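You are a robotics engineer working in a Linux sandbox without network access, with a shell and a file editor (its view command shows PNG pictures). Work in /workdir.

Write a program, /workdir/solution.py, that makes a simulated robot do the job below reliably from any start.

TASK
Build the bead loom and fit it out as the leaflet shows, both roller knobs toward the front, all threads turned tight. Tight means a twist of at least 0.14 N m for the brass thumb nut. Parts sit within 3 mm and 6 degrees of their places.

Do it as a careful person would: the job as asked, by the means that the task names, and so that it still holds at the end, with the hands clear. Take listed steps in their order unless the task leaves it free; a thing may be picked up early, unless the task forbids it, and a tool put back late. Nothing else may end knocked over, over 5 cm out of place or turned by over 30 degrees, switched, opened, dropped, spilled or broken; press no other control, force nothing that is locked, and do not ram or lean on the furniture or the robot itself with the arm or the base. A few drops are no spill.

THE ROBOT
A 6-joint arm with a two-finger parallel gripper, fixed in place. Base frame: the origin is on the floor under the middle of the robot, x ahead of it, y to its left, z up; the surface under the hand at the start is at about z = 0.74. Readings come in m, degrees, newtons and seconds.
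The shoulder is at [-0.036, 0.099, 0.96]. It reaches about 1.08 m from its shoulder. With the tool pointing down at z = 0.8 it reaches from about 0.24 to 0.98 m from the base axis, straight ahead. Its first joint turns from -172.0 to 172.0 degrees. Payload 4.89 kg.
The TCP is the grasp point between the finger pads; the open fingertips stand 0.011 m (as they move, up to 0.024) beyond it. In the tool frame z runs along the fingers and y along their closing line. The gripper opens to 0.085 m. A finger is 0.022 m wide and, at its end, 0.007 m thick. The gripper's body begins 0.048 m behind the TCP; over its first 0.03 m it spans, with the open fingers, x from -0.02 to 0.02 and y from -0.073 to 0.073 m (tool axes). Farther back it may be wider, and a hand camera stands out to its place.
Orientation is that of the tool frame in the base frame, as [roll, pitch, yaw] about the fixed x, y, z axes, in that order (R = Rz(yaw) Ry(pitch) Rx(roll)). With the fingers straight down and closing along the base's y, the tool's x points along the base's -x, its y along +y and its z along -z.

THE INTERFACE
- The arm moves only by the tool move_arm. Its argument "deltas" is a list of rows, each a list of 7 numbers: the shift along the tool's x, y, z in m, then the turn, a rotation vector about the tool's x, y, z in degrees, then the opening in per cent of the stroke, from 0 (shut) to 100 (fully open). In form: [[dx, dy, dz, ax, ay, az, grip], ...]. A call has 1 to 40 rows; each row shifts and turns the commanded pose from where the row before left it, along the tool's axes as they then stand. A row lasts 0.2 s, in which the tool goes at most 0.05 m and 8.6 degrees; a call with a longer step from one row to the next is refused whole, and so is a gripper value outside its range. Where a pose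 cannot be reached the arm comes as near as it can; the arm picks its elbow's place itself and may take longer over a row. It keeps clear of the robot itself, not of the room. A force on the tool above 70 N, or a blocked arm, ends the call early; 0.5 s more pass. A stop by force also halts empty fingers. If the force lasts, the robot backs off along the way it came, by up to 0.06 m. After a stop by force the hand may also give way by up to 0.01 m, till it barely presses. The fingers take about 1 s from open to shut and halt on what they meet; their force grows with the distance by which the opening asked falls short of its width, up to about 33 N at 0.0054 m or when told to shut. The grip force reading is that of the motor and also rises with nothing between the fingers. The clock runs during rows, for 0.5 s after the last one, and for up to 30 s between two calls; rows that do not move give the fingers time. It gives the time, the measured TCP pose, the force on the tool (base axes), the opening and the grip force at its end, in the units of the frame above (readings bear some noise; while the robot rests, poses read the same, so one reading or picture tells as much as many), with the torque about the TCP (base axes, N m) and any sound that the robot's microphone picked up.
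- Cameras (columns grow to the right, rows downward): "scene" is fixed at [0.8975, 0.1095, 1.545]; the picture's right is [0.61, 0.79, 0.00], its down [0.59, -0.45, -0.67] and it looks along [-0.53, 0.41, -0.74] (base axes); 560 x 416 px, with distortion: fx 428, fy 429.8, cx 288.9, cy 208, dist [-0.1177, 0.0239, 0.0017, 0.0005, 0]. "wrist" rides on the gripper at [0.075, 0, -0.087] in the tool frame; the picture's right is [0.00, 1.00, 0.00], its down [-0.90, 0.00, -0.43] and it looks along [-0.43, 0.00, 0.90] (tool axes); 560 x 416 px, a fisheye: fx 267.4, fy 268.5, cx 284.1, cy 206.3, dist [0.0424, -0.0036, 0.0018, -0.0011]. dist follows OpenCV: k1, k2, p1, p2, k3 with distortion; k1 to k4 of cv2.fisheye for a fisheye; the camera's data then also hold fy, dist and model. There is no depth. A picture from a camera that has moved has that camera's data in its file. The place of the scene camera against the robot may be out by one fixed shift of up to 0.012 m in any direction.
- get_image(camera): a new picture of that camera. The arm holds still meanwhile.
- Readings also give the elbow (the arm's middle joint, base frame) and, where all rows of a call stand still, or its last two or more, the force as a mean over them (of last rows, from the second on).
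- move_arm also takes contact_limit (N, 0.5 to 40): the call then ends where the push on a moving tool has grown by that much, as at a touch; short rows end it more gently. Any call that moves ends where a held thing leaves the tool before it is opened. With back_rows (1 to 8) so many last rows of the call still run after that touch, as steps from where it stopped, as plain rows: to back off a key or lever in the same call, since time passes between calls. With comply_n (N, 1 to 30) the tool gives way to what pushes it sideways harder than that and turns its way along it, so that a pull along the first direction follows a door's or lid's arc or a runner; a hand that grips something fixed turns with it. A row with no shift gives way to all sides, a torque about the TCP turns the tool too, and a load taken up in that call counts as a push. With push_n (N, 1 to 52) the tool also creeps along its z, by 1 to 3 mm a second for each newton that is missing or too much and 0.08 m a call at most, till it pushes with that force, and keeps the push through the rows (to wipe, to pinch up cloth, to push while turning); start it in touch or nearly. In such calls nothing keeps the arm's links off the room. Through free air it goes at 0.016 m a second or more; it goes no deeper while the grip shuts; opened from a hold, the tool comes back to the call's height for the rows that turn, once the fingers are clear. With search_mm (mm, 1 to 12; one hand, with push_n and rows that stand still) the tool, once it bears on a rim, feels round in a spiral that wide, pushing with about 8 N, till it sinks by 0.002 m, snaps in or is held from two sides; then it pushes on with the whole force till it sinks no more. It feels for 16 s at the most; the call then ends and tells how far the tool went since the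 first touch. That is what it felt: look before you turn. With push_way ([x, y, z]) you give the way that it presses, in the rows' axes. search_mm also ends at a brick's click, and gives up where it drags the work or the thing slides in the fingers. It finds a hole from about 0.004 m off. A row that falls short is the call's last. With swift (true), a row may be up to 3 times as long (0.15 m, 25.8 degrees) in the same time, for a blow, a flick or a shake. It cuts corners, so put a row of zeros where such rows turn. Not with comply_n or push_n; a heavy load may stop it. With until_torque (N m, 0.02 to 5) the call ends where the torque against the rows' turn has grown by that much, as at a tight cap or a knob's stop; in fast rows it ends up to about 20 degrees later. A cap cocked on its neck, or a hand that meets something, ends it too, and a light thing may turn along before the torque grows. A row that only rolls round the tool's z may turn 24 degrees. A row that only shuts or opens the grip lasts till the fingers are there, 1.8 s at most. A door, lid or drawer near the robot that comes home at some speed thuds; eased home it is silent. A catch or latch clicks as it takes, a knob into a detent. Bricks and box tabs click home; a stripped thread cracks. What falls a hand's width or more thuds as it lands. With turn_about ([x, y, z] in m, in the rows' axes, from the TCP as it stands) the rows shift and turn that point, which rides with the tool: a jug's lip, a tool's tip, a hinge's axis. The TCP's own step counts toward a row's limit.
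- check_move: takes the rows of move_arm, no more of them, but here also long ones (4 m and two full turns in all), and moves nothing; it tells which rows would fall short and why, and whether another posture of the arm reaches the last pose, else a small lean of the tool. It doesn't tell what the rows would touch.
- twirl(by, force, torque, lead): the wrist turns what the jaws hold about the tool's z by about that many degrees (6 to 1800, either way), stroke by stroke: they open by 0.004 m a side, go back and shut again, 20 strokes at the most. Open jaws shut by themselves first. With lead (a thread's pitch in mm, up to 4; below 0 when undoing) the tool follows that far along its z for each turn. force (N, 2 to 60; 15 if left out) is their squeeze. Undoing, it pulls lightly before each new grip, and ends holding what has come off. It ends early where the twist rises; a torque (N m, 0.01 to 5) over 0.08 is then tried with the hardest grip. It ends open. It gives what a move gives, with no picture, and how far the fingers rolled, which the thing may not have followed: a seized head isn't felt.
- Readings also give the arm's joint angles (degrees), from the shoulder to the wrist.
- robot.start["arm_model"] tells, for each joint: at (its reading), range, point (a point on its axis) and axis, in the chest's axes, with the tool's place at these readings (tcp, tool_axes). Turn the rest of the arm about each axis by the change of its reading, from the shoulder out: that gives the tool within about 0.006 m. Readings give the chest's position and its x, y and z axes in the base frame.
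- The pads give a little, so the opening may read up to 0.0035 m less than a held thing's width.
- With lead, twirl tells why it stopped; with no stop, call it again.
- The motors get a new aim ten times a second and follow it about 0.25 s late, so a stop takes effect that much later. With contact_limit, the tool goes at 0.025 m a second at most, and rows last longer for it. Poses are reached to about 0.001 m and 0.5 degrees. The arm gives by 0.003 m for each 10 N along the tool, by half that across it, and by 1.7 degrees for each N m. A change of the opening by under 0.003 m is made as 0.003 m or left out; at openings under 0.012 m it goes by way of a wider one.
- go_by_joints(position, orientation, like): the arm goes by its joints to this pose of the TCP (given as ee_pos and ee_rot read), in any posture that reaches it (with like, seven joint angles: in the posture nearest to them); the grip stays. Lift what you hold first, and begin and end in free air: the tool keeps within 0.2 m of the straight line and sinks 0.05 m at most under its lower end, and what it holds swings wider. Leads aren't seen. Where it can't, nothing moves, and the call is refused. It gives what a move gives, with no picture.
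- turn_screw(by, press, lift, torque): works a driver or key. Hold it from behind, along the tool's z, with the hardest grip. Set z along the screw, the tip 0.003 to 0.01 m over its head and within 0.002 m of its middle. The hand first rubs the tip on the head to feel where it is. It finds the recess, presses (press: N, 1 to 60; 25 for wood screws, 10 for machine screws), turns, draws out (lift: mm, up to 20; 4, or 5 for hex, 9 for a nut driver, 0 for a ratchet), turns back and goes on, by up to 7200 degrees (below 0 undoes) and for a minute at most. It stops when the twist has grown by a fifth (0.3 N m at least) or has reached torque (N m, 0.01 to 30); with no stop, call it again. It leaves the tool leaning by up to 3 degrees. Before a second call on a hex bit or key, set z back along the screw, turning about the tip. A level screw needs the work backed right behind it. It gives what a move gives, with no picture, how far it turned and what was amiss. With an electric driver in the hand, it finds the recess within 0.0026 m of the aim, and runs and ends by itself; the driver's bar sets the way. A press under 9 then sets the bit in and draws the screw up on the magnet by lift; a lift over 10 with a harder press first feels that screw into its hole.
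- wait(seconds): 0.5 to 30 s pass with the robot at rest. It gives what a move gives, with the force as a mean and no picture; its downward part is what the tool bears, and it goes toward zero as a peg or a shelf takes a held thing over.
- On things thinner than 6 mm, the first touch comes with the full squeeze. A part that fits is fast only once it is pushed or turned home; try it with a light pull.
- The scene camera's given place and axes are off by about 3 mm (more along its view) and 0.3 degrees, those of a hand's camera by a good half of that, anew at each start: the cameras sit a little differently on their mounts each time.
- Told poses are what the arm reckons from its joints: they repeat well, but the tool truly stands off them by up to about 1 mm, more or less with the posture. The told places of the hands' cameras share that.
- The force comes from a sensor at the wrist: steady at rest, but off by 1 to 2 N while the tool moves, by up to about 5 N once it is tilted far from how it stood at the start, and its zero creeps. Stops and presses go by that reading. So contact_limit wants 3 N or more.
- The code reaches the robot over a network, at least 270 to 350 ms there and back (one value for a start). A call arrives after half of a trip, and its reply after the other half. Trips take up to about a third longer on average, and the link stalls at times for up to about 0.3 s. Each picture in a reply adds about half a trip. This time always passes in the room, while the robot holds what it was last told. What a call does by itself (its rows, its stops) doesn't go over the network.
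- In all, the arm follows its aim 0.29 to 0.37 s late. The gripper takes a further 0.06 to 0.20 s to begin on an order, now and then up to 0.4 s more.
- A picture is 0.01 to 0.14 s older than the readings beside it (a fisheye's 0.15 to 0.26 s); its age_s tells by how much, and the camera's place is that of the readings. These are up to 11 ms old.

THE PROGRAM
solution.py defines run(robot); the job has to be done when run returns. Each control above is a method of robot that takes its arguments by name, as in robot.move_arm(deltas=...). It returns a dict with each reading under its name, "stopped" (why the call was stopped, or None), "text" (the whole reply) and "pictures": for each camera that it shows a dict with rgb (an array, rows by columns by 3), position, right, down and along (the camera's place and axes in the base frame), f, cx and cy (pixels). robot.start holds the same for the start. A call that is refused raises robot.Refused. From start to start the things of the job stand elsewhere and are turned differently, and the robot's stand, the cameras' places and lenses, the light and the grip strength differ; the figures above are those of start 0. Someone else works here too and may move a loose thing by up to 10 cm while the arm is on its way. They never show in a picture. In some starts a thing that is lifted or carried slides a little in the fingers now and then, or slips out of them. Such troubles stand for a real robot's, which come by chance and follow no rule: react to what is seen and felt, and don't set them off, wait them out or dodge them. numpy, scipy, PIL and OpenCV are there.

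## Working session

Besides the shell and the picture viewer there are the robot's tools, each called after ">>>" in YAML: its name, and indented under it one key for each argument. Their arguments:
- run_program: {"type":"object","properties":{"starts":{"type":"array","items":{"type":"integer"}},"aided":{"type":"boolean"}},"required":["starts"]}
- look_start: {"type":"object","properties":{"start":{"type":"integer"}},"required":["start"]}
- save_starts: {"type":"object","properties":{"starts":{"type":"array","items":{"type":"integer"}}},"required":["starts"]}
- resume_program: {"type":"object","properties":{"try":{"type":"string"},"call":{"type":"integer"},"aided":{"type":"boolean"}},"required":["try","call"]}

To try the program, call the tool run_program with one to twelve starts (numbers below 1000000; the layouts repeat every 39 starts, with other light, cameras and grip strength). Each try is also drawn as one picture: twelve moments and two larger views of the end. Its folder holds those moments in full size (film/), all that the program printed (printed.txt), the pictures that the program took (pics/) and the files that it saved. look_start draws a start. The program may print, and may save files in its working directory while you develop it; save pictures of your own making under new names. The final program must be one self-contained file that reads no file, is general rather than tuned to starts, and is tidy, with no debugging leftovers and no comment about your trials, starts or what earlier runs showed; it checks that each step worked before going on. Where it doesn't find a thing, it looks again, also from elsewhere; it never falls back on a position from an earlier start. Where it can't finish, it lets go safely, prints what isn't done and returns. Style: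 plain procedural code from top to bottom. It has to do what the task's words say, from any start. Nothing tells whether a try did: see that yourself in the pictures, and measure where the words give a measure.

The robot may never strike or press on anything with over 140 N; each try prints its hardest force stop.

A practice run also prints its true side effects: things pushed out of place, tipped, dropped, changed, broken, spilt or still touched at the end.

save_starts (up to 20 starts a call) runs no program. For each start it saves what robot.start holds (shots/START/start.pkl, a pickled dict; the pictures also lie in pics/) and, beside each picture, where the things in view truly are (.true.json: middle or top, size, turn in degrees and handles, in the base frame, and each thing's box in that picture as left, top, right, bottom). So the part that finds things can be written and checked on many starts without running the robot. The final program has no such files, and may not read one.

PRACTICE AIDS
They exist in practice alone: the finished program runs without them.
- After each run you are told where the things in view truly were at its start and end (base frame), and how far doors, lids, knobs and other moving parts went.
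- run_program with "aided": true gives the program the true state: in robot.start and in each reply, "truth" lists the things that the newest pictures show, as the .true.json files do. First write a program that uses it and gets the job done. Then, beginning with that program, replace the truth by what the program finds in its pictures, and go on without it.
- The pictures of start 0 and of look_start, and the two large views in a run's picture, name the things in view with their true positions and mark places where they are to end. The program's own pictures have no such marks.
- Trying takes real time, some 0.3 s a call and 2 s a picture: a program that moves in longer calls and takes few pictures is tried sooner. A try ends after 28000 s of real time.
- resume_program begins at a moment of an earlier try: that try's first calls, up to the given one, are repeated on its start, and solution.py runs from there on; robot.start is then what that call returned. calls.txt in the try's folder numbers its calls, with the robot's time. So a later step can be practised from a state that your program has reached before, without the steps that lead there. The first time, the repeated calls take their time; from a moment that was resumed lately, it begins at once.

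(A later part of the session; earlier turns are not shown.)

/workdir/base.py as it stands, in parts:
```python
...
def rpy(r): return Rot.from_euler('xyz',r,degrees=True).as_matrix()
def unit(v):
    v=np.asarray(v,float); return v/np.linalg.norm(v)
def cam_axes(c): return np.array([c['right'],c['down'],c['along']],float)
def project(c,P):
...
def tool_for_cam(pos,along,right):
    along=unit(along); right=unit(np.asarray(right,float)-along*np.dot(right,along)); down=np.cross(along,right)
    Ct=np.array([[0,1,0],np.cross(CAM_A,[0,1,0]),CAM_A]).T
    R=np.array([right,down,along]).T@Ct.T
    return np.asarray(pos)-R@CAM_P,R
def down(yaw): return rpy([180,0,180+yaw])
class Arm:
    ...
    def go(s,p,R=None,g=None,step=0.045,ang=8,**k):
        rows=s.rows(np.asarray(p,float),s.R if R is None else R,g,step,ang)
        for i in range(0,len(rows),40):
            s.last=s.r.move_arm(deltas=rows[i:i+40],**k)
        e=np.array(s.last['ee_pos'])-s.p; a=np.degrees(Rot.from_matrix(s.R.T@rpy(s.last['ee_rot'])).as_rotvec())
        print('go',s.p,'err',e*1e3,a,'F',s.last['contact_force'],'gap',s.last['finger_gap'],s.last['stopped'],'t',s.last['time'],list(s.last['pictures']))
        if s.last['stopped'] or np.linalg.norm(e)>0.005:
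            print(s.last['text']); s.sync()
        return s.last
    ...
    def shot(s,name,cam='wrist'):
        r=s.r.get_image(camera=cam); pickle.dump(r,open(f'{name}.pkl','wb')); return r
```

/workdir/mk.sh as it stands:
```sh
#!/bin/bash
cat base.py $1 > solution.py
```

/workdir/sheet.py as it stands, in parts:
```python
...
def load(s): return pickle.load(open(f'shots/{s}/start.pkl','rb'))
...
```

>>> run_program:
  starts: [0]
  aided: true

```text
start 0: the program ran to its end; ended at 84 s after 65 calls; force stops 0; side effects: none; picture: runs/004_start0/film.png
truly, at the start (base frame, m): bead loom bed middle [0.328, 0.529, 0.791], turned 5.0 degrees; loom cheek middle [-0.128, 0.455, 0.749], turned 85.0 degrees; loom cheek middle [0.016, 0.663, 0.749], turned -1.0 degrees; loom cheek middle [-0.002, 0.525, 0.779], turned -156.0 degrees; loom cheek middle [0.188, 0.631, 0.749], turned 87.0 degrees; warp roller middle [0.539, 0.43, 0.76], turned -3.0 degrees; loom bridge middle [-0.009, 0.4, 0.754], turned 164.0 degrees; warp comb middle [0.511, 0.519, 0.759], turned -4.0 degrees; warp roller middle [0.596, 0.427, 0.76], turned -3.0 degrees; loom bridge middle [0.082, 0.442, 0.754], turned -1.0 degrees; warp comb middle [0.698, 0.422, 0.761], turned -3.0 degrees; red thread spool middle [0.54, 0.616, 0.766], turned -155.0 degrees; blue thread spool middle [0.59, 0.61, 0.766], turned 82.0 degrees; yellow needle case middle [0.639, 0.585, 0.778], turned -3.0 degrees; seed bead tin middle [0.697, 0.582, 0.761], turned -3.0 degrees; brass thumb nut middle [0.665, 0.478, 0.755], turned 99.0 degrees
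truly, at the end (base frame, m): bead loom bed middle [0.328, 0.529, 0.791], turned 5.0 degrees; loom cheek middle [-0.128, 0.455, 0.749], turned 85.0 degrees; loom cheek middle [0.016, 0.663, 0.749], turned -1.0 degrees; loom cheek middle [-0.002, 0.525, 0.779], turned -156.0 degrees; loom cheek middle [0.188, 0.631, 0.749], turned 87.0 degrees; warp roller middle [0.539, 0.43, 0.76], turned -3.0 degrees; loom bridge middle [-0.009, 0.4, 0.754], turned 164.0 degrees; warp comb middle [0.511, 0.519, 0.759], turned -4.0 degrees; warp roller middle [0.596, 0.427, 0.76], turned -3.0 degrees; loom bridge middle [0.082, 0.442, 0.754], turned -1.0 degrees; warp comb middle [0.698, 0.422, 0.761], turned -3.0 degrees; red thread spool middle [0.54, 0.616, 0.766], turned -155.0 degrees; blue thread spool middle [0.59, 0.61, 0.766], turned 82.0 degrees; yellow needle case middle [0.639, 0.585, 0.778], turned -3.0 degrees; seed bead tin middle [0.697, 0.582, 0.761], turned -3.0 degrees; brass thumb nut middle [0.665, 0.478, 0.755], turned 99.0 degrees
 0.3] gap 0.0852 None t 41.3 []
go [0.43 0.53 0.93] err [-0.8 -0.1 -0.9] [ 0.0002  0.1    -0.2   ] F [0.3, 0.0, -0.7] gap 0.0852 None t 43.1 []
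go [0.27 0.53 0.93] err [-0.8  0.1 -0.4] [ 0.0999 -0.1001 -0.0999] F [0.6, -0.2, -0.1] gap 0.0852 None t 44.9 []
go [0.27 0.53 0.87] err [-0.7 -0.1 -1.1] [ 0.1001  0.0999 -0.1001] F [0.3, 0.0, 0.0] gap 0.0852 None t 46.3 []
go [0.27 0.53 0.93] err [-0.7 -0.2 -0.4] [ 0.0001  0.1    -0.1   ] F [0.3, -0.1, -0.6] gap 0.0852 None t 48.1 []
go [0.58 0.43 0.93] err [-0.7  0.5 -1.3] [ 0.0003  0.3    -0.1   ] F [-0.1, -0.2, -0.2] gap 0.0852 None t 50.8 []
go [0.58 0.43 0.84] err [-1.   0.  -1.3] [ 0.0002  0.2    -0.1   ] F [0.1, -0.1, -0.1] gap 0.0852 None t 52.4 []
go [0.58 0.43 0.93] err [-0.7  0.1 -0.8] [ 0.0002  0.1    -0.2   ] F [0.0, 0.0, -0.8] gap 0.0852 None t 54.4 []
go [0.7  0.45 0.93] err [-1.2  0.9 -1.5] [ 0.1007  0.3998 -0.2003] F [0.1, -0.6, -0.5] gap 0.0852 None t 56.0 []
go [0.7  0.45 0.84] err [-1.   1.1 -1.3] [ 0.0002  0.2    -0.1   ] F [0.1, -0.1, 0.3] gap 0.0852 None t 57.5 []
go [0.7  0.45 0.93] err [-1.6  0.9 -1.4] [ 0.0003  0.2    -0.2   ] F [0.1, -0.2, -0.7] gap 0.0852 None t 59.6 []
go [0.6  0.58 0.93] err [-0.4  0.4 -1.8] [ 0.0002  0.2    -0.1   ] F [0.5, -0.4, -0.1] gap 0.0852 None t 62.2 []
go [0.6  0.58 0.85] err [-1.6  0.2 -1.4] [ 0.1002  0.0998 -0.2001] F [0.7, -0.5, 0.1] gap 0.0852 None t 64.5 []
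go [0.6  0.58 0.93] err [-1.1  0.7 -1.1] [ 0.0002  0.1    -0.2   ] F [0.2, -0.5, -0.4] gap 0.0852 None t 66.3 []
go [0.06 0.44 0.93] err [-0.8 -1.4  0.1] [-0.0001 -0.1    -0.1   ] F [0.6, -0.2, -0.1] gap 0.0852 None t 69.9 []
go [0.06 0.44 0.84] err [-0.3 -1.2  0.1] [ 0.2002  0.0997 -0.2002] F [0.1, -0.4, 0.3] gap 0.0852 None t 71.4 []
go [0.06 0.44 0.93] err [-0.5 -1.4  0.7] [ 0.0001  0.1    -0.1   ] F [0.2, -0.4, -0.6] gap 0.0852 None t 73.5 []
go [0.   0.53 0.93] err [-0.8 -1.   0.5] [ 0.1999 -0.1002 -0.0998] F [0.5, -0.4, -0.3] gap 0.0852 None t 75.0 []
go [0.   0.53 0.86] err [-0.6 -0.9  0.7] [ 0.1    -0.0001 -0.1   ] F [-0.3, -0.6, 0.2] gap 0.0852 None t 76.4 []
go [0.   0.53 0.93] err [-0.9 -1.3  0.1] [ 0.   0.  -0.1] F [0.1, -0.4, -0.6] gap 0.0852 None t 78.2 []
go [0.2  0.63 0.93] err [-0.7 -0.2  0. ] [ 0.1002  0.1999 -0.1002] F [0.2, -0.4, 0.0] gap 0.0852 None t 80.3 []
go [0.2  0.63 0.84] err [-1.  -1.  -0.3] [ 0.2001  0.0998 -0.1002] F [0.1, 0.0, 0.4] gap 0.0852 None t 81.9 []
go [0.2  0.63 0.93] err [-1.2 -0.8  0.3] [ 0.0001  0.1    -0.1   ] F [0.1, -0.3, -0.4] gap 0.0852 None t 84.0 []
```

```bash
cd /workdir; ls runs/004_start0 runs/004_start0/* | head -80 | tr '\n' ' '; head -30 runs/004_start0/printed.txt; head -5 runs/004_start0/calls.txt | cut -c1-300
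```

```text
runs/004_start0/calls.txt runs/004_start0/film.png runs/004_start0/leaf0.pkl runs/004_start0/leaf1.pkl runs/004_start0/leaf2.pkl runs/004_start0/leaf3.pkl runs/004_start0/leaf4.pkl runs/004_start0/leaf5.pkl runs/004_start0/leaf6.pkl runs/004_start0/leaf7.pkl runs/004_start0/leaf8.pkl runs/004_start0/printed.txt runs/004_start0/solution.py runs/004_start0/top0.pkl runs/004_start0/top1.pkl runs/004_start0/top2.pkl runs/004_start0/top3.pkl runs/004_start0/top4.pkl runs/004_start0/top5.pkl runs/004_start0/top6.pkl runs/004_start0/top7.pkl runs/004_start0/top8.pkl  runs/004_start0: calls.txt film film.png leaf0.pkl leaf1.pkl leaf2.pkl leaf3.pkl leaf4.pkl leaf5.pkl leaf6.pkl leaf7.pkl leaf8.pkl pics printed.txt solution.py top0.pkl top1.pkl top2.pkl top3.pkl top4.pkl top5.pkl top6.pkl top7.pkl top8.pkl  runs/004_start0/film: 00_0s.png 01_5s.png 02_17s.png 03_22s.png 04_28s.png 05_40s.png 06_46s.png 07_58s.png 08_64s.png 09_70s.png 10_80s.png 11_84s.png  runs/004_start0/pics: 000_scene.json 000_scene.png 000_wrist.json 000_wrist.png 005_wrist.json 005_wrist.png 008_wrist.json 008_wrist.png 012_wrist.json 012_wrist.png 015_wrist.json 015_wrist.png 019_wrist.json 019_wrist.png 022_wrist.json 022_wrist.png go [0.3  0.45 1.05] err [-0.4  0.5  0.5] [-0.0003 -0.3    -0.1   ] F [0.2, -0.3, -0.5] gap 0.0852 None t 3.2 []
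go [0.1641 0.7697 1.0101] err [ 106.74   -251.0597   31.2911] [ -44.5331   -0.533  -134.0371] F [0.6, -0.9, 0.1] gap 0.0852 None t 5.3 []
time: 5.3
ee_pos: [0.2708, 0.5186, 1.0414]
ee_rot: [-168.3, 4.0, 53.6]
contact_force: [0.6, -0.9, 0.1]
torque: [0.13, 0.07, -0.02]
finger_gap: 0.0852
grip_force: 0.0
joint angles: [49.0, 9.4, 0.0, 94.3, 98.8, 78.7, 175.3]
elbow: [0.1, 0.057, 1.3791]
out of reach, approached as far as the arm can: row 6 (row 6: joint 6 at its end (1 is at the shoulder); short by 0.016 m and 8.0 degrees)
joints allow a turn about the tool's z of: [0.0, -350.0]
chest position: [-0.0, -0.0001, 0.9601]
chest axes: [[1.0, 0.0, 0.0], [0.0, 1.0, 0.0], [0.0, 0.0, 1.0]]
go [0.1641 0.7897 0.9901] err [ 106.94   -271.1597   51.3911] [ -44.4649   -0.5373 -134.1796] F [0.7, -0.9, 0.1] gap 0.0852 None t 6.5 []
time: 6.5
ee_pos: [0.271, 0.5185, 1.0415]
ee_rot: [-168.3, 3.9, 53.7]
contact_force: [0.7, -0.9, 0.1]
torque: [0.13, 0.08, -0.02]
finger_gap: 0.0852
grip_force: 0.0
joint angles: [49.0, 9.4, 0.0, 94.3, 98.8, 78.7, 175.2]
elbow: [0.1, 0.057, 1.3791]
out of reach, approached as far as the arm can: row 1 (row 1: joint 6 at its end (1 is at the shoulder); short by 0.016 m and 8.0 degrees)
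joints allow a turn about the tool's z of: [0.0, -350.0]
chest position: [-0.0, -0.0001, 0.9601]
chest axes: [[1.0, 0.0, 0.0], [0.0, 1.0, 0.0], [0.0, 0.0, 1.0]]
go [0.302  0.7697 1.0101] err [ -30.2    -250.4597   31.2911] [ -44.003    -0.9262 -133.6651] F [0.6, -0.8, -0.2] gap 0.0852 None t 8.2 []
1 3.2 s move_arm
2 5.3 s move_arm
3 6.5 s move_arm
4 6.8 s get_image
5 8.2 s move_arm
```

View /workdir/runs/004_start0/film.png

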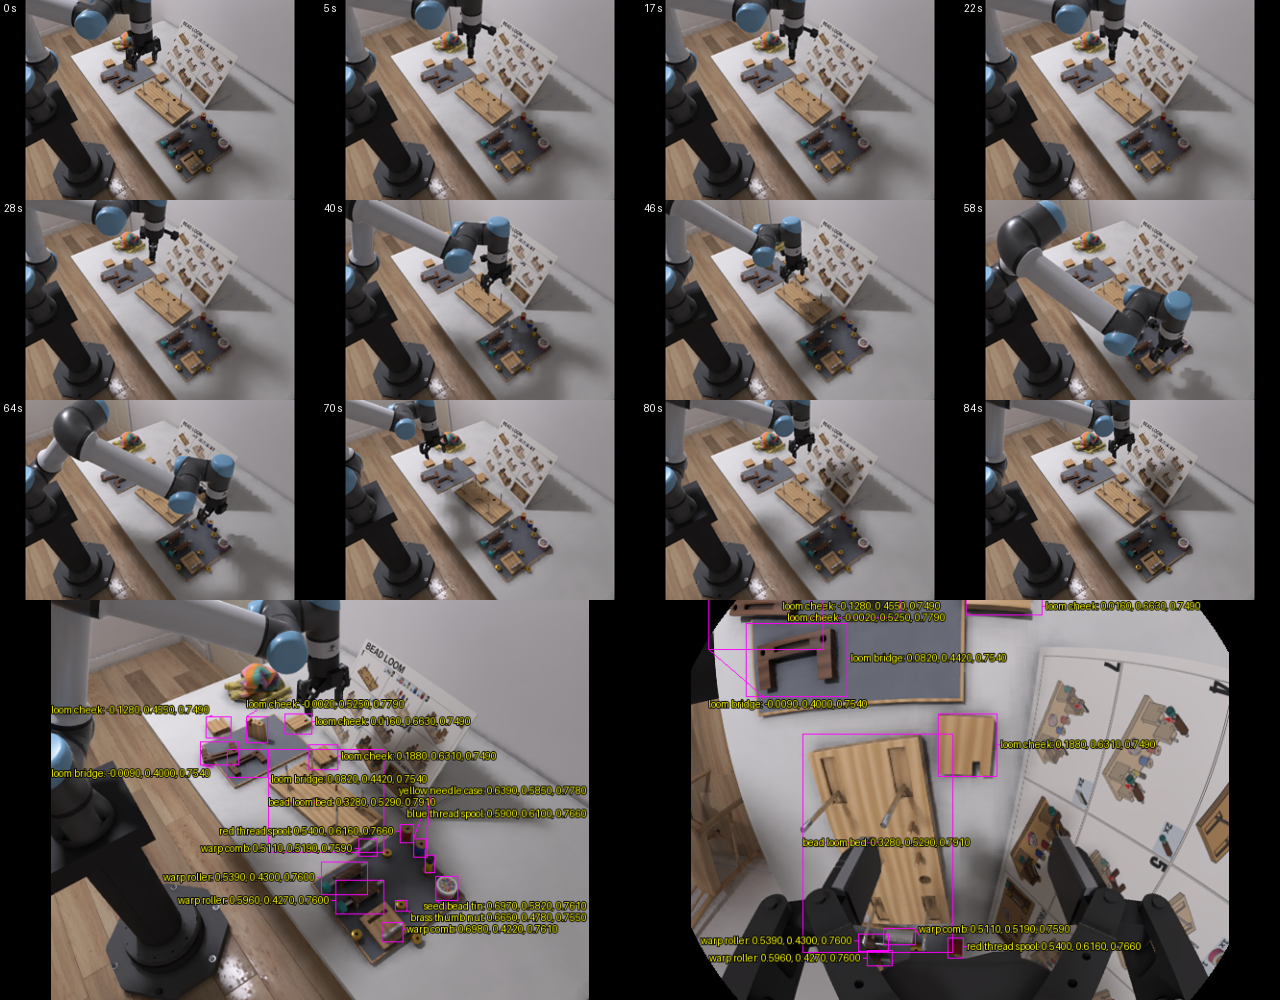

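```bash
cd /workdir; cat > u.py <<'E'
from base import *
def L(p): return pickle.load(open(p,'rb'))
def W(p): return L(p)['pictures']['wrist']
def ortho(c,O,U,V,w,h,res=0.0003):
    xs=(np.arange(int(w/res))+0.5)*res-w/2; ys=(np.arange(int(h/res))+0.5)*res-h/2
    P=np.asarray(O)+xs[None,:,None]*np.asarray(U,float)+ys[:,None,None]*np.asarray(V,float)
    uv=project(c,P).astype(np.float32)
    return cv2.remap(c['rgb'],uv[...,0],uv[...,1],cv2.INTER_CUBIC)
def save(n,im): cv2.imwrite(f'v/{n}.png',np.ascontiguousarray(im[:,:,::-1]))
def grid(ims,n):
    h=max(i.shape[0] for i in ims);w=max(i.shape[1] for i in ims)
    ims=[np.pad(i,((0,h-i.shape[0]),(0,w-i.shape[1]),(0,0))) for i in ims]
    while len(ims)%n: ims.append(np.zeros_like(ims[0]))
    return np.vstack([np.hstack(ims[i:i+n]) for i in range(0,len(ims),n)])
E
python3 -c "
from u import *
save('a',grid([W(f'runs/004_start0/top{k}.pkl')['rgb'] for k in range(9)],3))"
```

```text
(no output)
```

View /workdir/v/a.png

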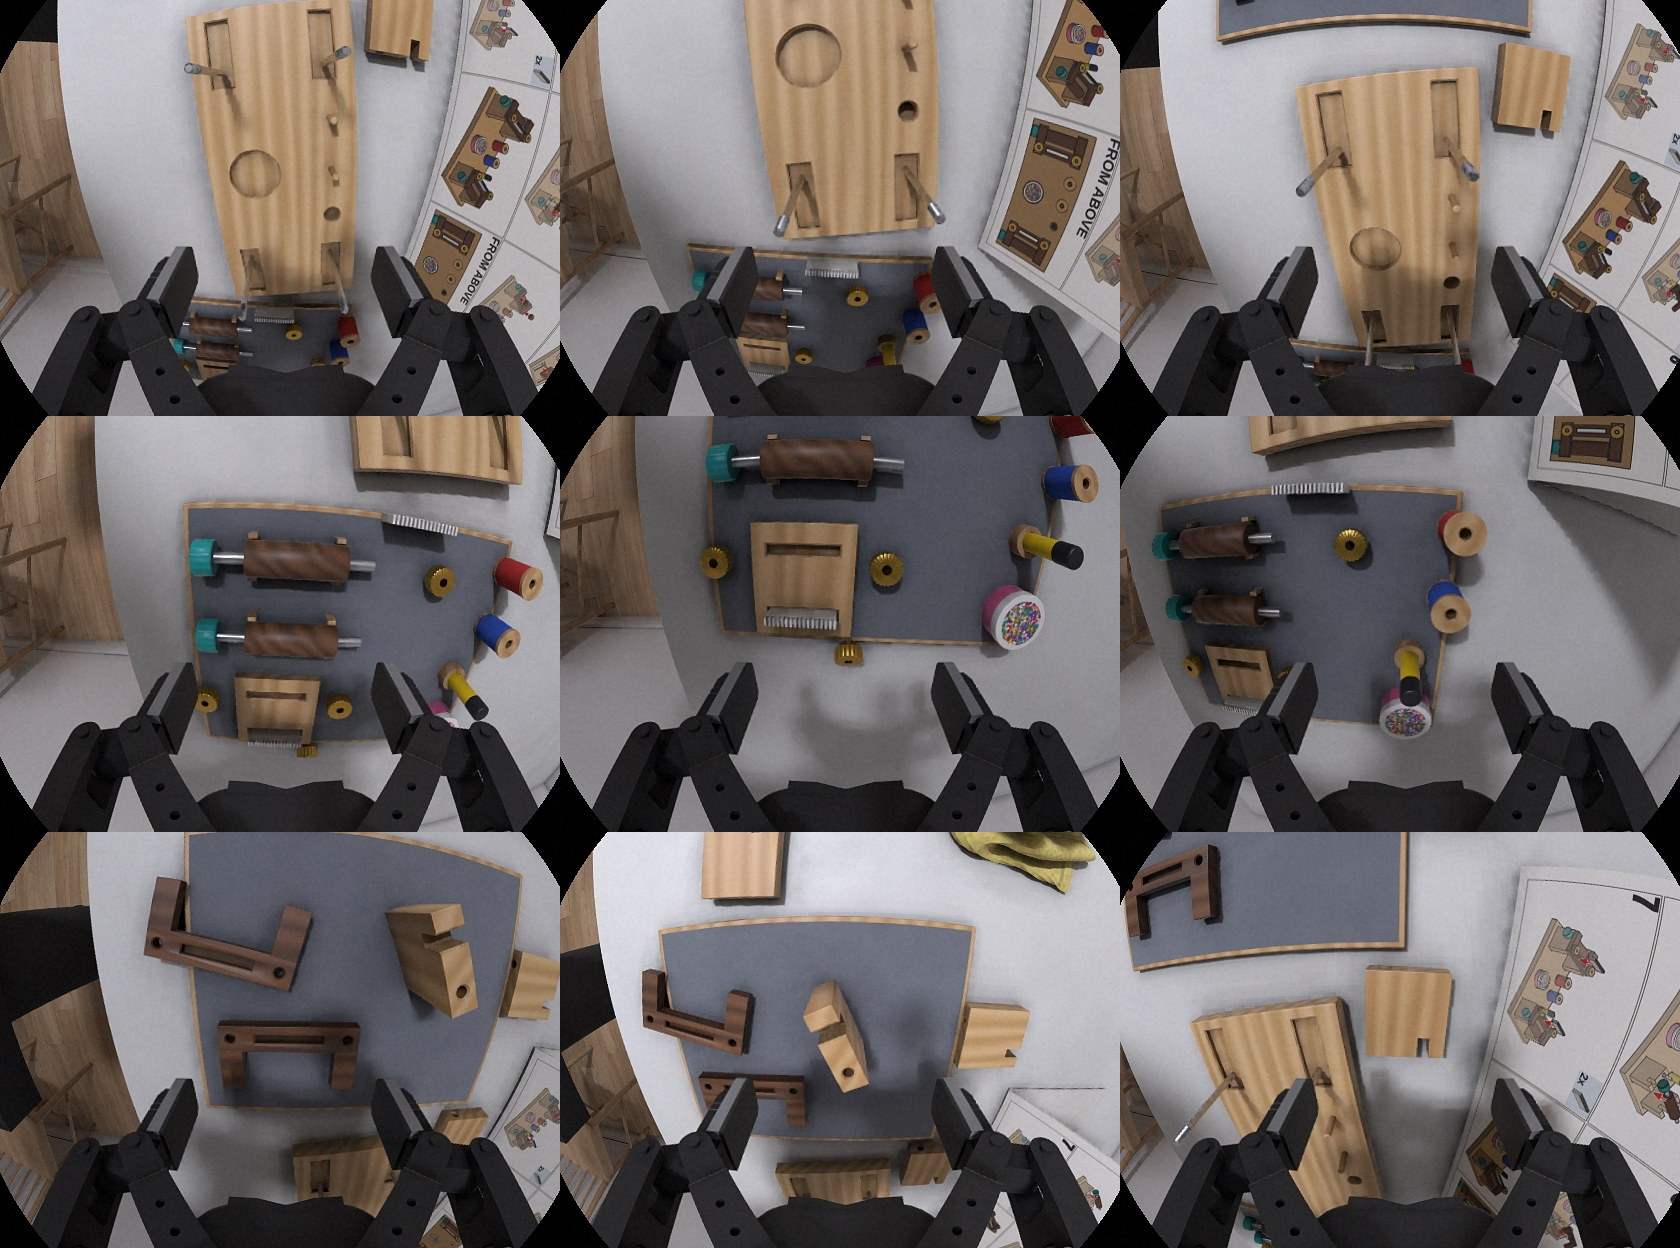

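```bash
cd /workdir; cat >> base.py <<'E'
class Kin:
    def __init__(s,start):
        m=start['arm_model']; k=[0,1,3,4,5,6]
        C=np.array(start['chest axes']).T; o=np.array(start['chest position'])
        s.q0=np.radians(np.array(m['at'])[k]); s.lim=np.radians(np.array(m['range'])[k])
        s.pt=np.array(m['point'])[k]@C.T+o; s.ax=np.array([unit(a) for a in np.array(m['axis'])[k]@C.T])
        s.p0=C@np.array(m['tcp'])+o; s.R0=Rot.from_matrix(C@np.array(m['tool_axes']).T).as_matrix()
    def fk(s,q):
        R=np.eye(3);t=np.zeros(3);pts=[];axs=[]
        Rs=Rot.from_rotvec(s.ax*(q-s.q0)[:,None]).as_matrix()
        for i in range(6):
            pts.append(R@s.pt[i]+t);axs.append(R@s.ax[i])
            t=t+R@(s.pt[i]-Rs[i]@s.pt[i]);R=R@Rs[i]
        return R@s.p0+t,R@s.R0,np.array(pts),np.array(axs)
    def ik(s,p,R,q,n=30):
        q=np.array(q,float)
        for _ in range(n):
            a,B,pts,axs=s.fk(q)
            e=np.r_[p-a,0.3*Rot.from_matrix(R@B.T).as_rotvec()]
            if np.linalg.norm(e)<1e-4: return q
            J=np.vstack([np.cross(axs,a-pts).T,0.3*axs.T])
            dq=J.T@np.linalg.solve(J@J.T+1e-5*np.eye(6),e)
            q+=dq*min(1,0.5/np.abs(dq).max())
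        return None
def joints(r): return np.radians(np.array(r['joint angles'])[[0,1,3,4,5,6]])
E
python3 -c "
from u import *
s=L('shots/0/start.pkl');K=Kin(s)
for k in range(9):
    r=L(f'runs/004_start0/top{k}.pkl');p,R,_,_=K.fk(joints(r));print((p-r['ee_pos'])*1e3,np.degrees(Rot.from_matrix(R.T@rpy(r['ee_rot'])).as_rotvec()))
print(r.keys()); print(r['text'])
A=np.array([0.093,0.701,0.74]);U=np.array([0.418,0,0]);V=np.array([0,0.14,0.263]);n=unit([0,-0.884,0.467])
for right in ([1,0,0],[-1,0,0],V,-V):
  for v,us in ((0.78,(0.17,0.83)),(0.17,(0.17,0.83))):
        for u in us:
            P=A+U*u+V*v
            d=n if v>0.3 else unit([0,-0.62,0.78])
            p,R=tool_for_cam(P+d*0.15,-d,right)
            q=K.ik(p,R,K.q0,100);print(right,v,u,p,None if q is None else np.degrees(q).round(), None if q is None else K.fk(q)[2][3:,2])
"
```

```text
Traceback (most recent call last):
  File "<string>", line 5, in <module>
    r=L(f'runs/004_start0/top{k}.pkl');p,R,_,_=K.fk(joints(r));print((p-r['ee_pos'])*1e3,np.degrees(Rot.from_matrix(R.T@rpy(r['ee_rot'])).as_rotvec()))
                                                    ~~~~~~^^^
  File "/workdir/base.py", line 93, in joints
    def joints(r): return np.radians(np.array(r['joint angles'])[[0,1,3,4,5,6]])
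                                              ~^^^^^^^^^^^^^^^^
KeyError: 'joint angles'
```

```bash
cd /workdir; python3 -c "
from u import *
r=L('runs/004_start0/top0.pkl');print({k:v for k,v in r.items() if k not in('pictures','truth')})
print(r['truth'] if not isinstance(r['truth'],list) else r['truth'][:2])
print({k:v for k,v in r['pictures']['wrist'].items() if k!='rgb'})
"; cat runs/004_start0/pics/005_wrist.json
```

```text
{'stopped': None, 'text': 'taken', 'taken': ''}
[{'name': 'bead loom bed', 'centre': [0.328, 0.529, 0.791], 'size': [0.292, 0.136, 0.102], 'yaw': 5.0, 'tilt': 0, 'foot_top_z': [0.74, 0.842]}, {'name': 'loom cheek', 'centre': [-0.128, 0.455, 0.749], 'size': [0.057, 0.018, 0.063], 'yaw': 85.0, 'tilt': 90, 'foot_top_z': [0.74, 0.758]}]
{'position': array([0.2545, 0.5298, 0.987 ]), 'right': array([-0.0033,  1.    ,  0.0001]), 'down': array([0.9035, 0.0029, 0.4285]), 'along': array([ 0.4286,  0.0014, -0.9035]), 'f': 267.4, 'cx': 284.1, 'cy': 206.3, 'fy': 268.5, 'dist': array([ 0.0424, -0.0036,  0.0018, -0.0011]), 'model': 'fisheye', 'age_s': 0.174}
{"position": [0.333, 0.5731, 1.122], "right": [0.781, -0.5907, -0.2026], "down": [-0.446, -0.7547, 0.4812], "along": [-0.4372, -0.2855, -0.8529], "f": 267.4, "cx": 284.1, "cy": 206.3, "fy": 268.5, "dist": [0.0424, -0.0036, 0.0018, -0.0011], "model": "fisheye", "age_s": 0.189}
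```

```bash
cd /workdir; python3 -c "
from u import *
s=L('shots/0/start.pkl');K=Kin(s)
A=np.array([0.093,0.701,0.74]);U=np.array([0.418,0,0]);V=np.array([0,0.14,0.263]);n=unit([0,-0.884,0.467])
for right in ([1,0,0],[-1,0,0],V,-V):
  for v,us in ((0.78,(0.17,0.83)),(0.17,(0.17,0.83))):
        for u in us:
            P=A+U*u+V*v
            d=n if v>0.3 else unit([0,-0.62,0.78])
            p,R=tool_for_cam(P+d*0.15,-d,right)
            q=K.ik(p,R,K.q0,100);print(right,v,u,p,None if q is None else np.degrees(q).round(), None if q is None else K.fk(q)[2][3:,2])
c=s['pictures']['wrist'];R=rpy(s['ee_rot']);print(R.T@(c['position']-s['ee_pos']),cam_axes(c)@R)
for k in range(1,8):
  s=L(f'shots/{k}/start.pkl');c=s['pictures']['wrist'];R=rpy(s['ee_rot']);print(R.T@(c['position']-s['ee_pos']),(cam_axes(c)@R)[2],c['f'],c['cx'],c['cy'],c['model'],c['rgb'].shape, s['arm_model']['point'][0],s['chest position'])
"
```

```text
[1, 0, 0] 0.78 0.17 [0.1641 0.7615 0.9368] [ 64.  55. 101. 243.  64. 179.] [0.8467 0.8467 0.9425]
[1, 0, 0] 0.78 0.83 [0.4399 0.7615 0.9368] [ 42.  63.  78. 228.  42. 177.] [0.8467 0.8468 0.9425]
[1, 0, 0] 0.17 0.17 [0.1641 0.6768 0.7966] [ 61.  55. 117. 233.  64. 166.] [0.8154 0.8154 0.8589]
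[1, 0, 0] 0.17 0.83 [0.4399 0.6768 0.7966] [ 37.  58.  98. 208.  44. 150.] [0.8247 0.8247 0.8589]
[-1, 0, 0] 0.78 0.17 [0.1641 0.7897 0.9901] [ 69.  31.  89. 155.  78. -17.] [1.1274 1.1274 1.1042]
[-1, 0, 0] 0.78 0.83 [0.4399 0.7897 0.9901] [ 49.  42.  69. 140.  67. -35.] [1.1353 1.1354 1.1041]
[-1, 0, 0] 0.17 0.17 [0.1641 0.724  0.8341] [ 70.  38.  91. 141.  86. -20.] [1.0489 1.049  0.9726]
[-1, 0, 0] 0.17 0.83 [0.4399 0.724  0.8341] [ 50.  48.  71. 129.  82. -39.] [1.0526 1.0526 0.9726]
[0.    0.14  0.263] 0.78 0.17 [0.1942 0.7756 0.9634] [ 55.  41.  96. 181.  36.  63.] [0.9955 0.9955 1.0233]
[0.    0.14  0.263] 0.78 0.83 [0.4701 0.7756 0.9634] [ 39.  51.  68. 141.  27.  36.] [1.0297 1.0297 1.0233]
[0.    0.14  0.263] 0.17 0.17 [0.1942 0.7004 0.8154] [ 54.  41. 104. 162.  47.  52.] [0.9583 0.9583 0.9157]
[0.    0.14  0.263] 0.17 0.83 [0.4701 0.7004 0.8154] [ 38.  52.  74. 127.  45.  29.] [0.9862 0.9862 0.9157]
[-0.    -0.14  -0.263] 0.78 0.17 [0.1339 0.7756 0.9634] [ 80.  41. 100. 205. 106. -95.] [0.9756 0.9757 1.0233]
[-0.    -0.14  -0.263] 0.78 0.83 [0.4098 0.7756 0.9634] [  55.   46.   90.  201.   84. -106.] [0.9749 0.975  1.0233]
[-0.    -0.14  -0.263] 0.17 0.17 [0.1339 0.7004 0.8154] [ 79.  44. 109. 194. 109. -99.] [0.9197 0.9198 0.9158]
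[-0.    -0.14  -0.263] 0.17 0.83 [0.4098 0.7004 0.8154] [  54.   48.   99.  192.   91. -117.] [0.9156 0.9156 0.9158]
[ 0.0754 -0.0003 -0.088 ] [[-0.      1.     -0.0004]
 [-0.9026 -0.0002 -0.4306]
 [-0.4306  0.0005  0.9027]]
[ 0.075   0.0001 -0.0878] [-0.4313  0.0009  0.9022] 267.4 284.1 206.3 fisheye (416, 560, 3) [0.06, 0.0, 0.0] [-0.0, 0.0, 0.9599]
[ 0.0749  0.0003 -0.0881] [-0.4292  0.      0.9032] 267.4 284.1 206.3 fisheye (416, 560, 3) [0.06, 0.0, 0.0] [0.0001, 0.0, 0.96]
[ 0.0752  0.     -0.0881] [-0.4307  0.0007  0.9025] 267.4 284.1 206.3 fisheye (416, 560, 3) [0.06, 0.0, 0.0] [0.0002, 0.0001, 0.96]
[ 0.0749 -0.0005 -0.088 ] [-0.4295 -0.0003  0.9032] 267.4 284.1 206.3 fisheye (416, 560, 3) [0.06, 0.0, 0.0] [-0.0001, 0.0, 0.9601]
[ 0.0746 -0.     -0.0885] [-0.4302 -0.0001  0.9027] 267.4 284.1 206.3 fisheye (416, 560, 3) [0.06, 0.0, 0.0] [0.0001, -0.0, 0.96]
[ 0.0753  0.0002 -0.0879] [-0.4303 -0.0011  0.9027] 267.4 284.1 206.3 fisheye (416, 560, 3) [0.06, 0.0, 0.0] [0.0, -0.0001, 0.9602]
[ 0.0748  0.0005 -0.0882] [-0.4296 -0.0002  0.903 ] 267.4 284.1 206.3 fisheye (416, 560, 3) [0.06, 0.0, 0.0] [-0.0, -0.0001, 0.96]
```

```bash
cd /workdir; sed -i "s/        print('go',s.p/        log('go',s.p/; s/print(s.last\['text'\]); s.sync()/log(s.last['text']); s.sync()/" base.py; cat >> base.py <<'E'
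def log(*a):
    with open('log.txt','a') as f: print(*a,file=f)
E
cat > e1.py <<'E'
def run(robot):
    a=Arm(robot)
    A=np.array([0.093,0.701,0.74]);U=np.array([0.418,0,0]);V=np.array([0,0.14,0.263])
    n=unit([0,-0.884,0.467])
    k=0
    a.go([0.3,0.55,1.05],down(90))
    for v,us in ((0.76,(0.17,0.5,0.83)),(0.46,(0.83,0.5,0.17)),(0.17,(0.17,0.5,0.83))):
        for u in us:
            P=A+U*u+V*v
            d=n if v>0.3 else unit([0,-0.68,0.72])
            p,R=tool_for_cam(P+d*(0.14 if v>0.3 else 0.155),-d,[-1,0,0])
            a.go(p+[0,-0.02,0.02],R); a.go(p,R); a.shot(f'leaf{k}'); k+=1
    a.go([0.4,0.6,1.0],down(90))
    k=0
    B=np.array([0.328,0.529,0.76]); 
    # bed from several sides
    for tgt,az,el,dist in ((B,95,45,0.22),(B+[0.09,0.008,0.02],95,35,0.17),(B+[-0.09,-0.008,0.02],95,35,0.17),(B+[0.09,0.008,0],95,85,0.19),(B+[0,0,0],95,85,0.19),(B+[-0.09,-0.008,0],95,85,0.19),(B+[0.11,0.008,0.03],5,45,0.19),
        ([0.565,0.43,0.76],90,80,0.14),([0.565,0.43,0.76],0,80,0.14),([0.565,0.43,0.76],90,35,0.15),([0.596,0.43,0.76],180,40,0.15),
        ([0.69,0.44,0.76],90,80,0.14),([0.69,0.44,0.76],90,35,0.15),([0.69,0.44,0.76],180,35,0.15),([0.6,0.6,0.77],90,35,0.15),([0.6,0.6,0.77],90,80,0.16),([0.68,0.58,0.77],180,35,0.15),([0.68,0.58,0.77],90,80,0.16),([0.511,0.519,0.76],180,40,0.15),
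        ([0.082,0.442,0.755],90,85,0.14),([0.082,0.442,0.755],90,35,0.15),([0.082,0.442,0.755],180,35,0.15),([0.082,0.442,0.755],0,40,0.15),([-0.002,0.525,0.79],90,85,0.16),([-0.002,0.525,0.78],114,35,0.16),([-0.002,0.525,0.78],24,35,0.16),([0.016,0.663,0.755],90,85,0.14),([0.016,0.663,0.755],90,45,0.14)):
        az,el=np.radians([az,el]); d=np.array([np.cos(az)*np.cos(el),np.sin(az)*np.cos(el),-np.sin(el)])
        p,R=tool_for_cam(np.array(tgt)-d*dist,d,[-np.sin(az),np.cos(az),0])
        a.go([*a.p[:2],0.94]); a.go([*p[:2],0.94],down(np.degrees(az))); a.go(a.p,R); a.go(p); a.shot(f'v{k}'); k+=1
        a.go([*a.p[:2],0.94]); a.go(a.p,down(np.degrees(az)))
E
./mk.sh e1.py
```

```text
(no output)
```

>>> run_program:
  starts: [0]

```text
start 0: the program ran to its end; ended at 340 s after 225 calls; force stops 0; side effects: none; picture: runs/005_start0/film.png
truly, at the start (base frame, m): bead loom bed middle [0.328, 0.529, 0.791], turned 5.0 degrees; loom cheek middle [-0.128, 0.455, 0.749], turned 85.0 degrees; loom cheek middle [0.016, 0.663, 0.749], turned -1.0 degrees; loom cheek middle [-0.002, 0.525, 0.779], turned -156.0 degrees; loom cheek middle [0.188, 0.631, 0.749], turned 87.0 degrees; warp roller middle [0.539, 0.43, 0.76], turned -3.0 degrees; loom bridge middle [-0.009, 0.4, 0.754], turned 164.0 degrees; warp comb middle [0.511, 0.519, 0.759], turned -4.0 degrees; warp roller middle [0.596, 0.427, 0.76], turned -3.0 degrees; loom bridge middle [0.082, 0.442, 0.754], turned -1.0 degrees; warp comb middle [0.698, 0.422, 0.761], turned -3.0 degrees; red thread spool middle [0.54, 0.616, 0.766], turned -155.0 degrees; blue thread spool middle [0.59, 0.61, 0.766], turned 82.0 degrees; yellow needle case middle [0.639, 0.585, 0.778],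 turned -3.0 degrees; seed bead tin middle [0.697, 0.582, 0.761], turned -3.0 degrees; brass thumb nut middle [0.665, 0.478, 0.755], turned 99.0 degrees
truly, at the end (base frame, m): bead loom bed middle [0.328, 0.529, 0.791], turned 5.0 degrees; loom cheek middle [-0.128, 0.455, 0.749], turned 85.0 degrees; loom cheek middle [0.016, 0.663, 0.749], turned -1.0 degrees; loom cheek middle [-0.002, 0.525, 0.779], turned -156.0 degrees; loom cheek middle [0.188, 0.631, 0.749], turned 87.0 degrees; warp roller middle [0.539, 0.43, 0.76], turned -3.0 degrees; loom bridge middle [-0.009, 0.4, 0.754], turned 164.0 degrees; warp comb middle [0.511, 0.519, 0.759], turned -4.0 degrees; warp roller middle [0.596, 0.427, 0.76], turned -3.0 degrees; loom bridge middle [0.082, 0.442, 0.754], turned -1.0 degrees; warp comb middle [0.698, 0.422, 0.761], turned -3.0 degrees; red thread spool middle [0.54, 0.616, 0.766], turned -155.0 degrees; blue thread spool middle [0.59, 0.61, 0.766], turned 82.0 degrees; yellow needle case middle [0.64, 0.585, 0.778], turned -2.0 degrees; seed bead tin middle [0.697, 0.582, 0.761], turned -3.0 degrees; brass thumb nut middle [0.665, 0.478, 0.755], turned 99.0 degrees
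```

```bash
cd /workdir; grep -c reach runs/005_start0/log.txt; python3 -c "
from u import *
A=np.array([0.093,0.701,0.74]);U=np.array([0.418,0,0]);V=np.array([0,0.14,0.263])
ims={};k=0
for i,(v,us) in enumerate(((0.76,(0.17,0.5,0.83)),(0.46,(0.83,0.5,0.17)),(0.17,(0.17,0.5,0.83)))):
    for u in us:
        ims[i,u]=ortho(W(f'runs/005_start0/leaf{k}.pkl'),A+U*u+V*v,unit(U),-unit(V),0.16,0.115,0.00028);k+=1
save('a',grid([ims[k] for k in sorted(ims)],3))"
```

```text
3
```

View /workdir/v/a.png

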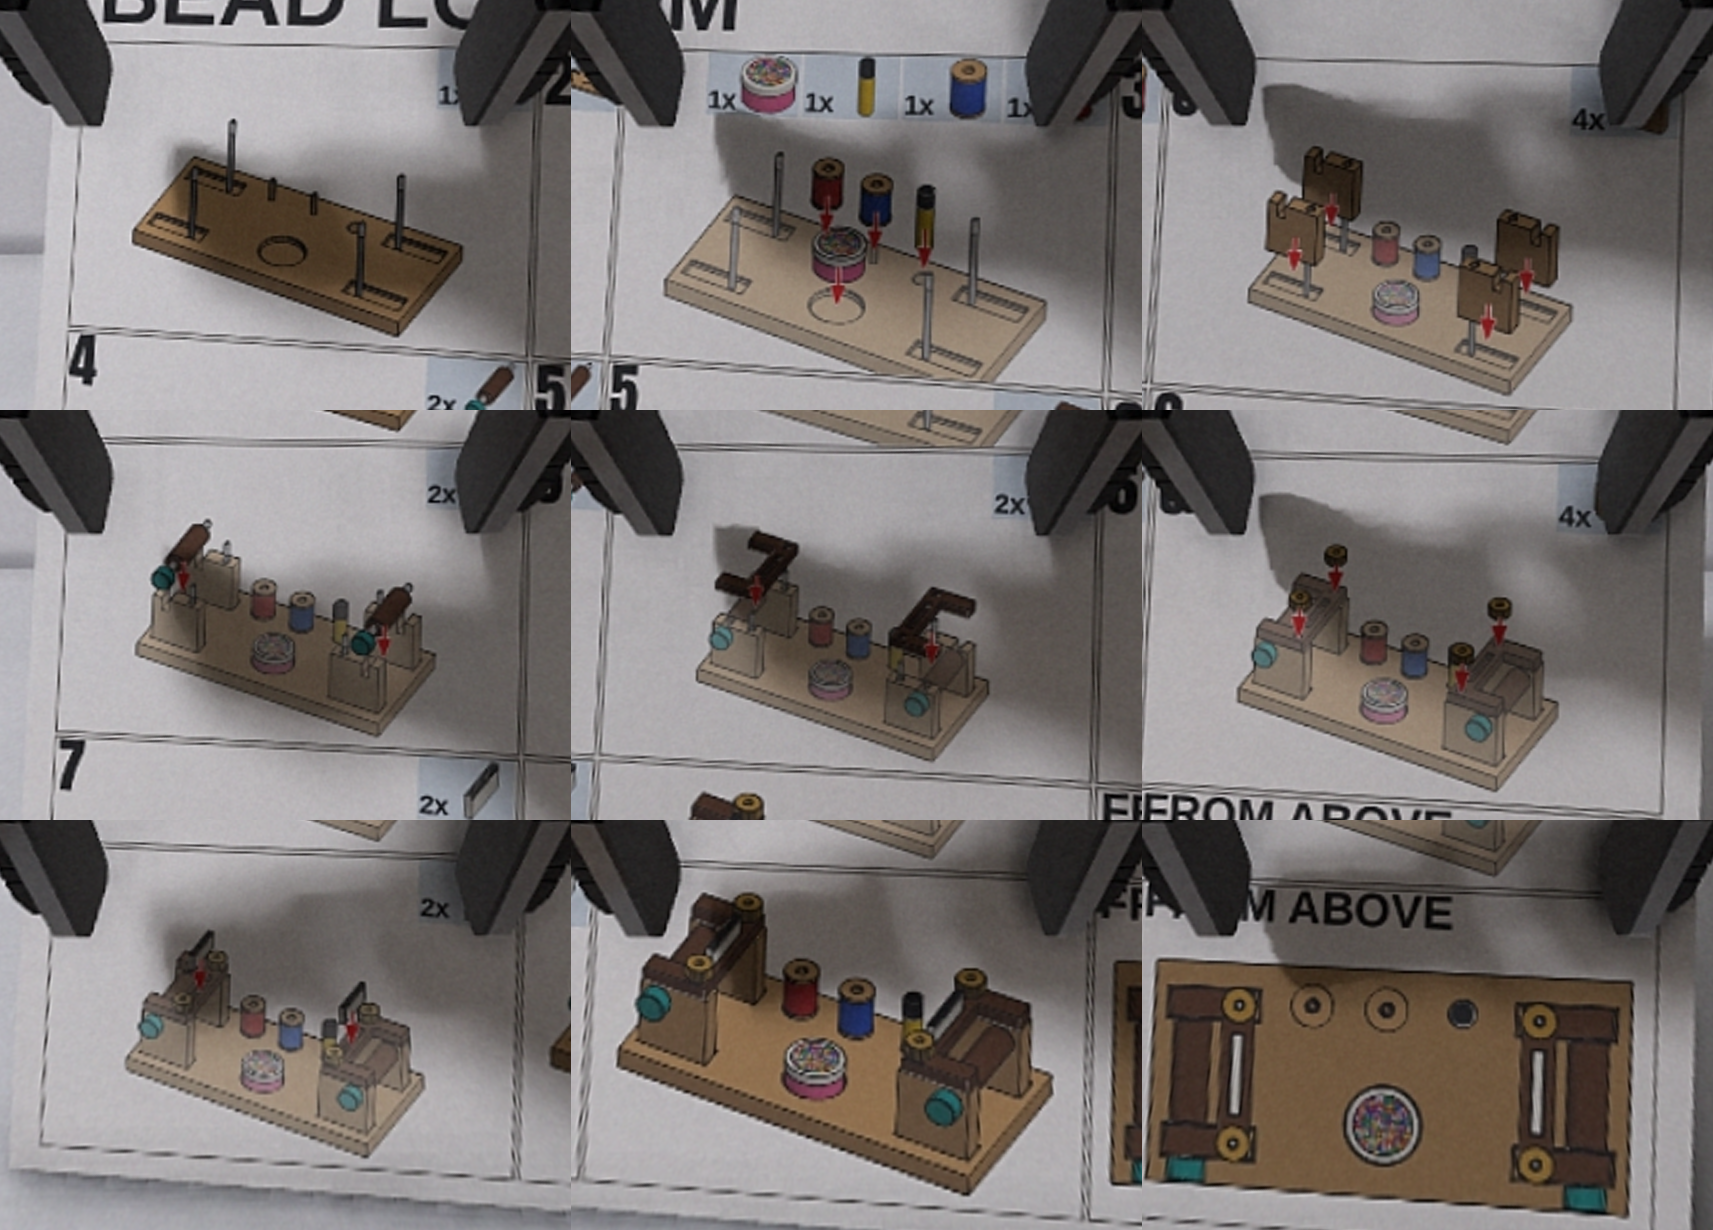

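```bash
cd /workdir; python3 -c "
from u import *
def crop(k): return W(f'runs/005_start0/v{k}.pkl')['rgb'][20:330,80:490]
def lab(im,t):
    im=im.copy();cv2.putText(im,str(t),(5,20),0,0.7,(255,0,0),2);return im
save('a',grid([lab(crop(k),k) for k in range(0,16)],4))
save('b',grid([lab(crop(k),k) for k in range(16,28)],4))"
```

```text
(no output)
```

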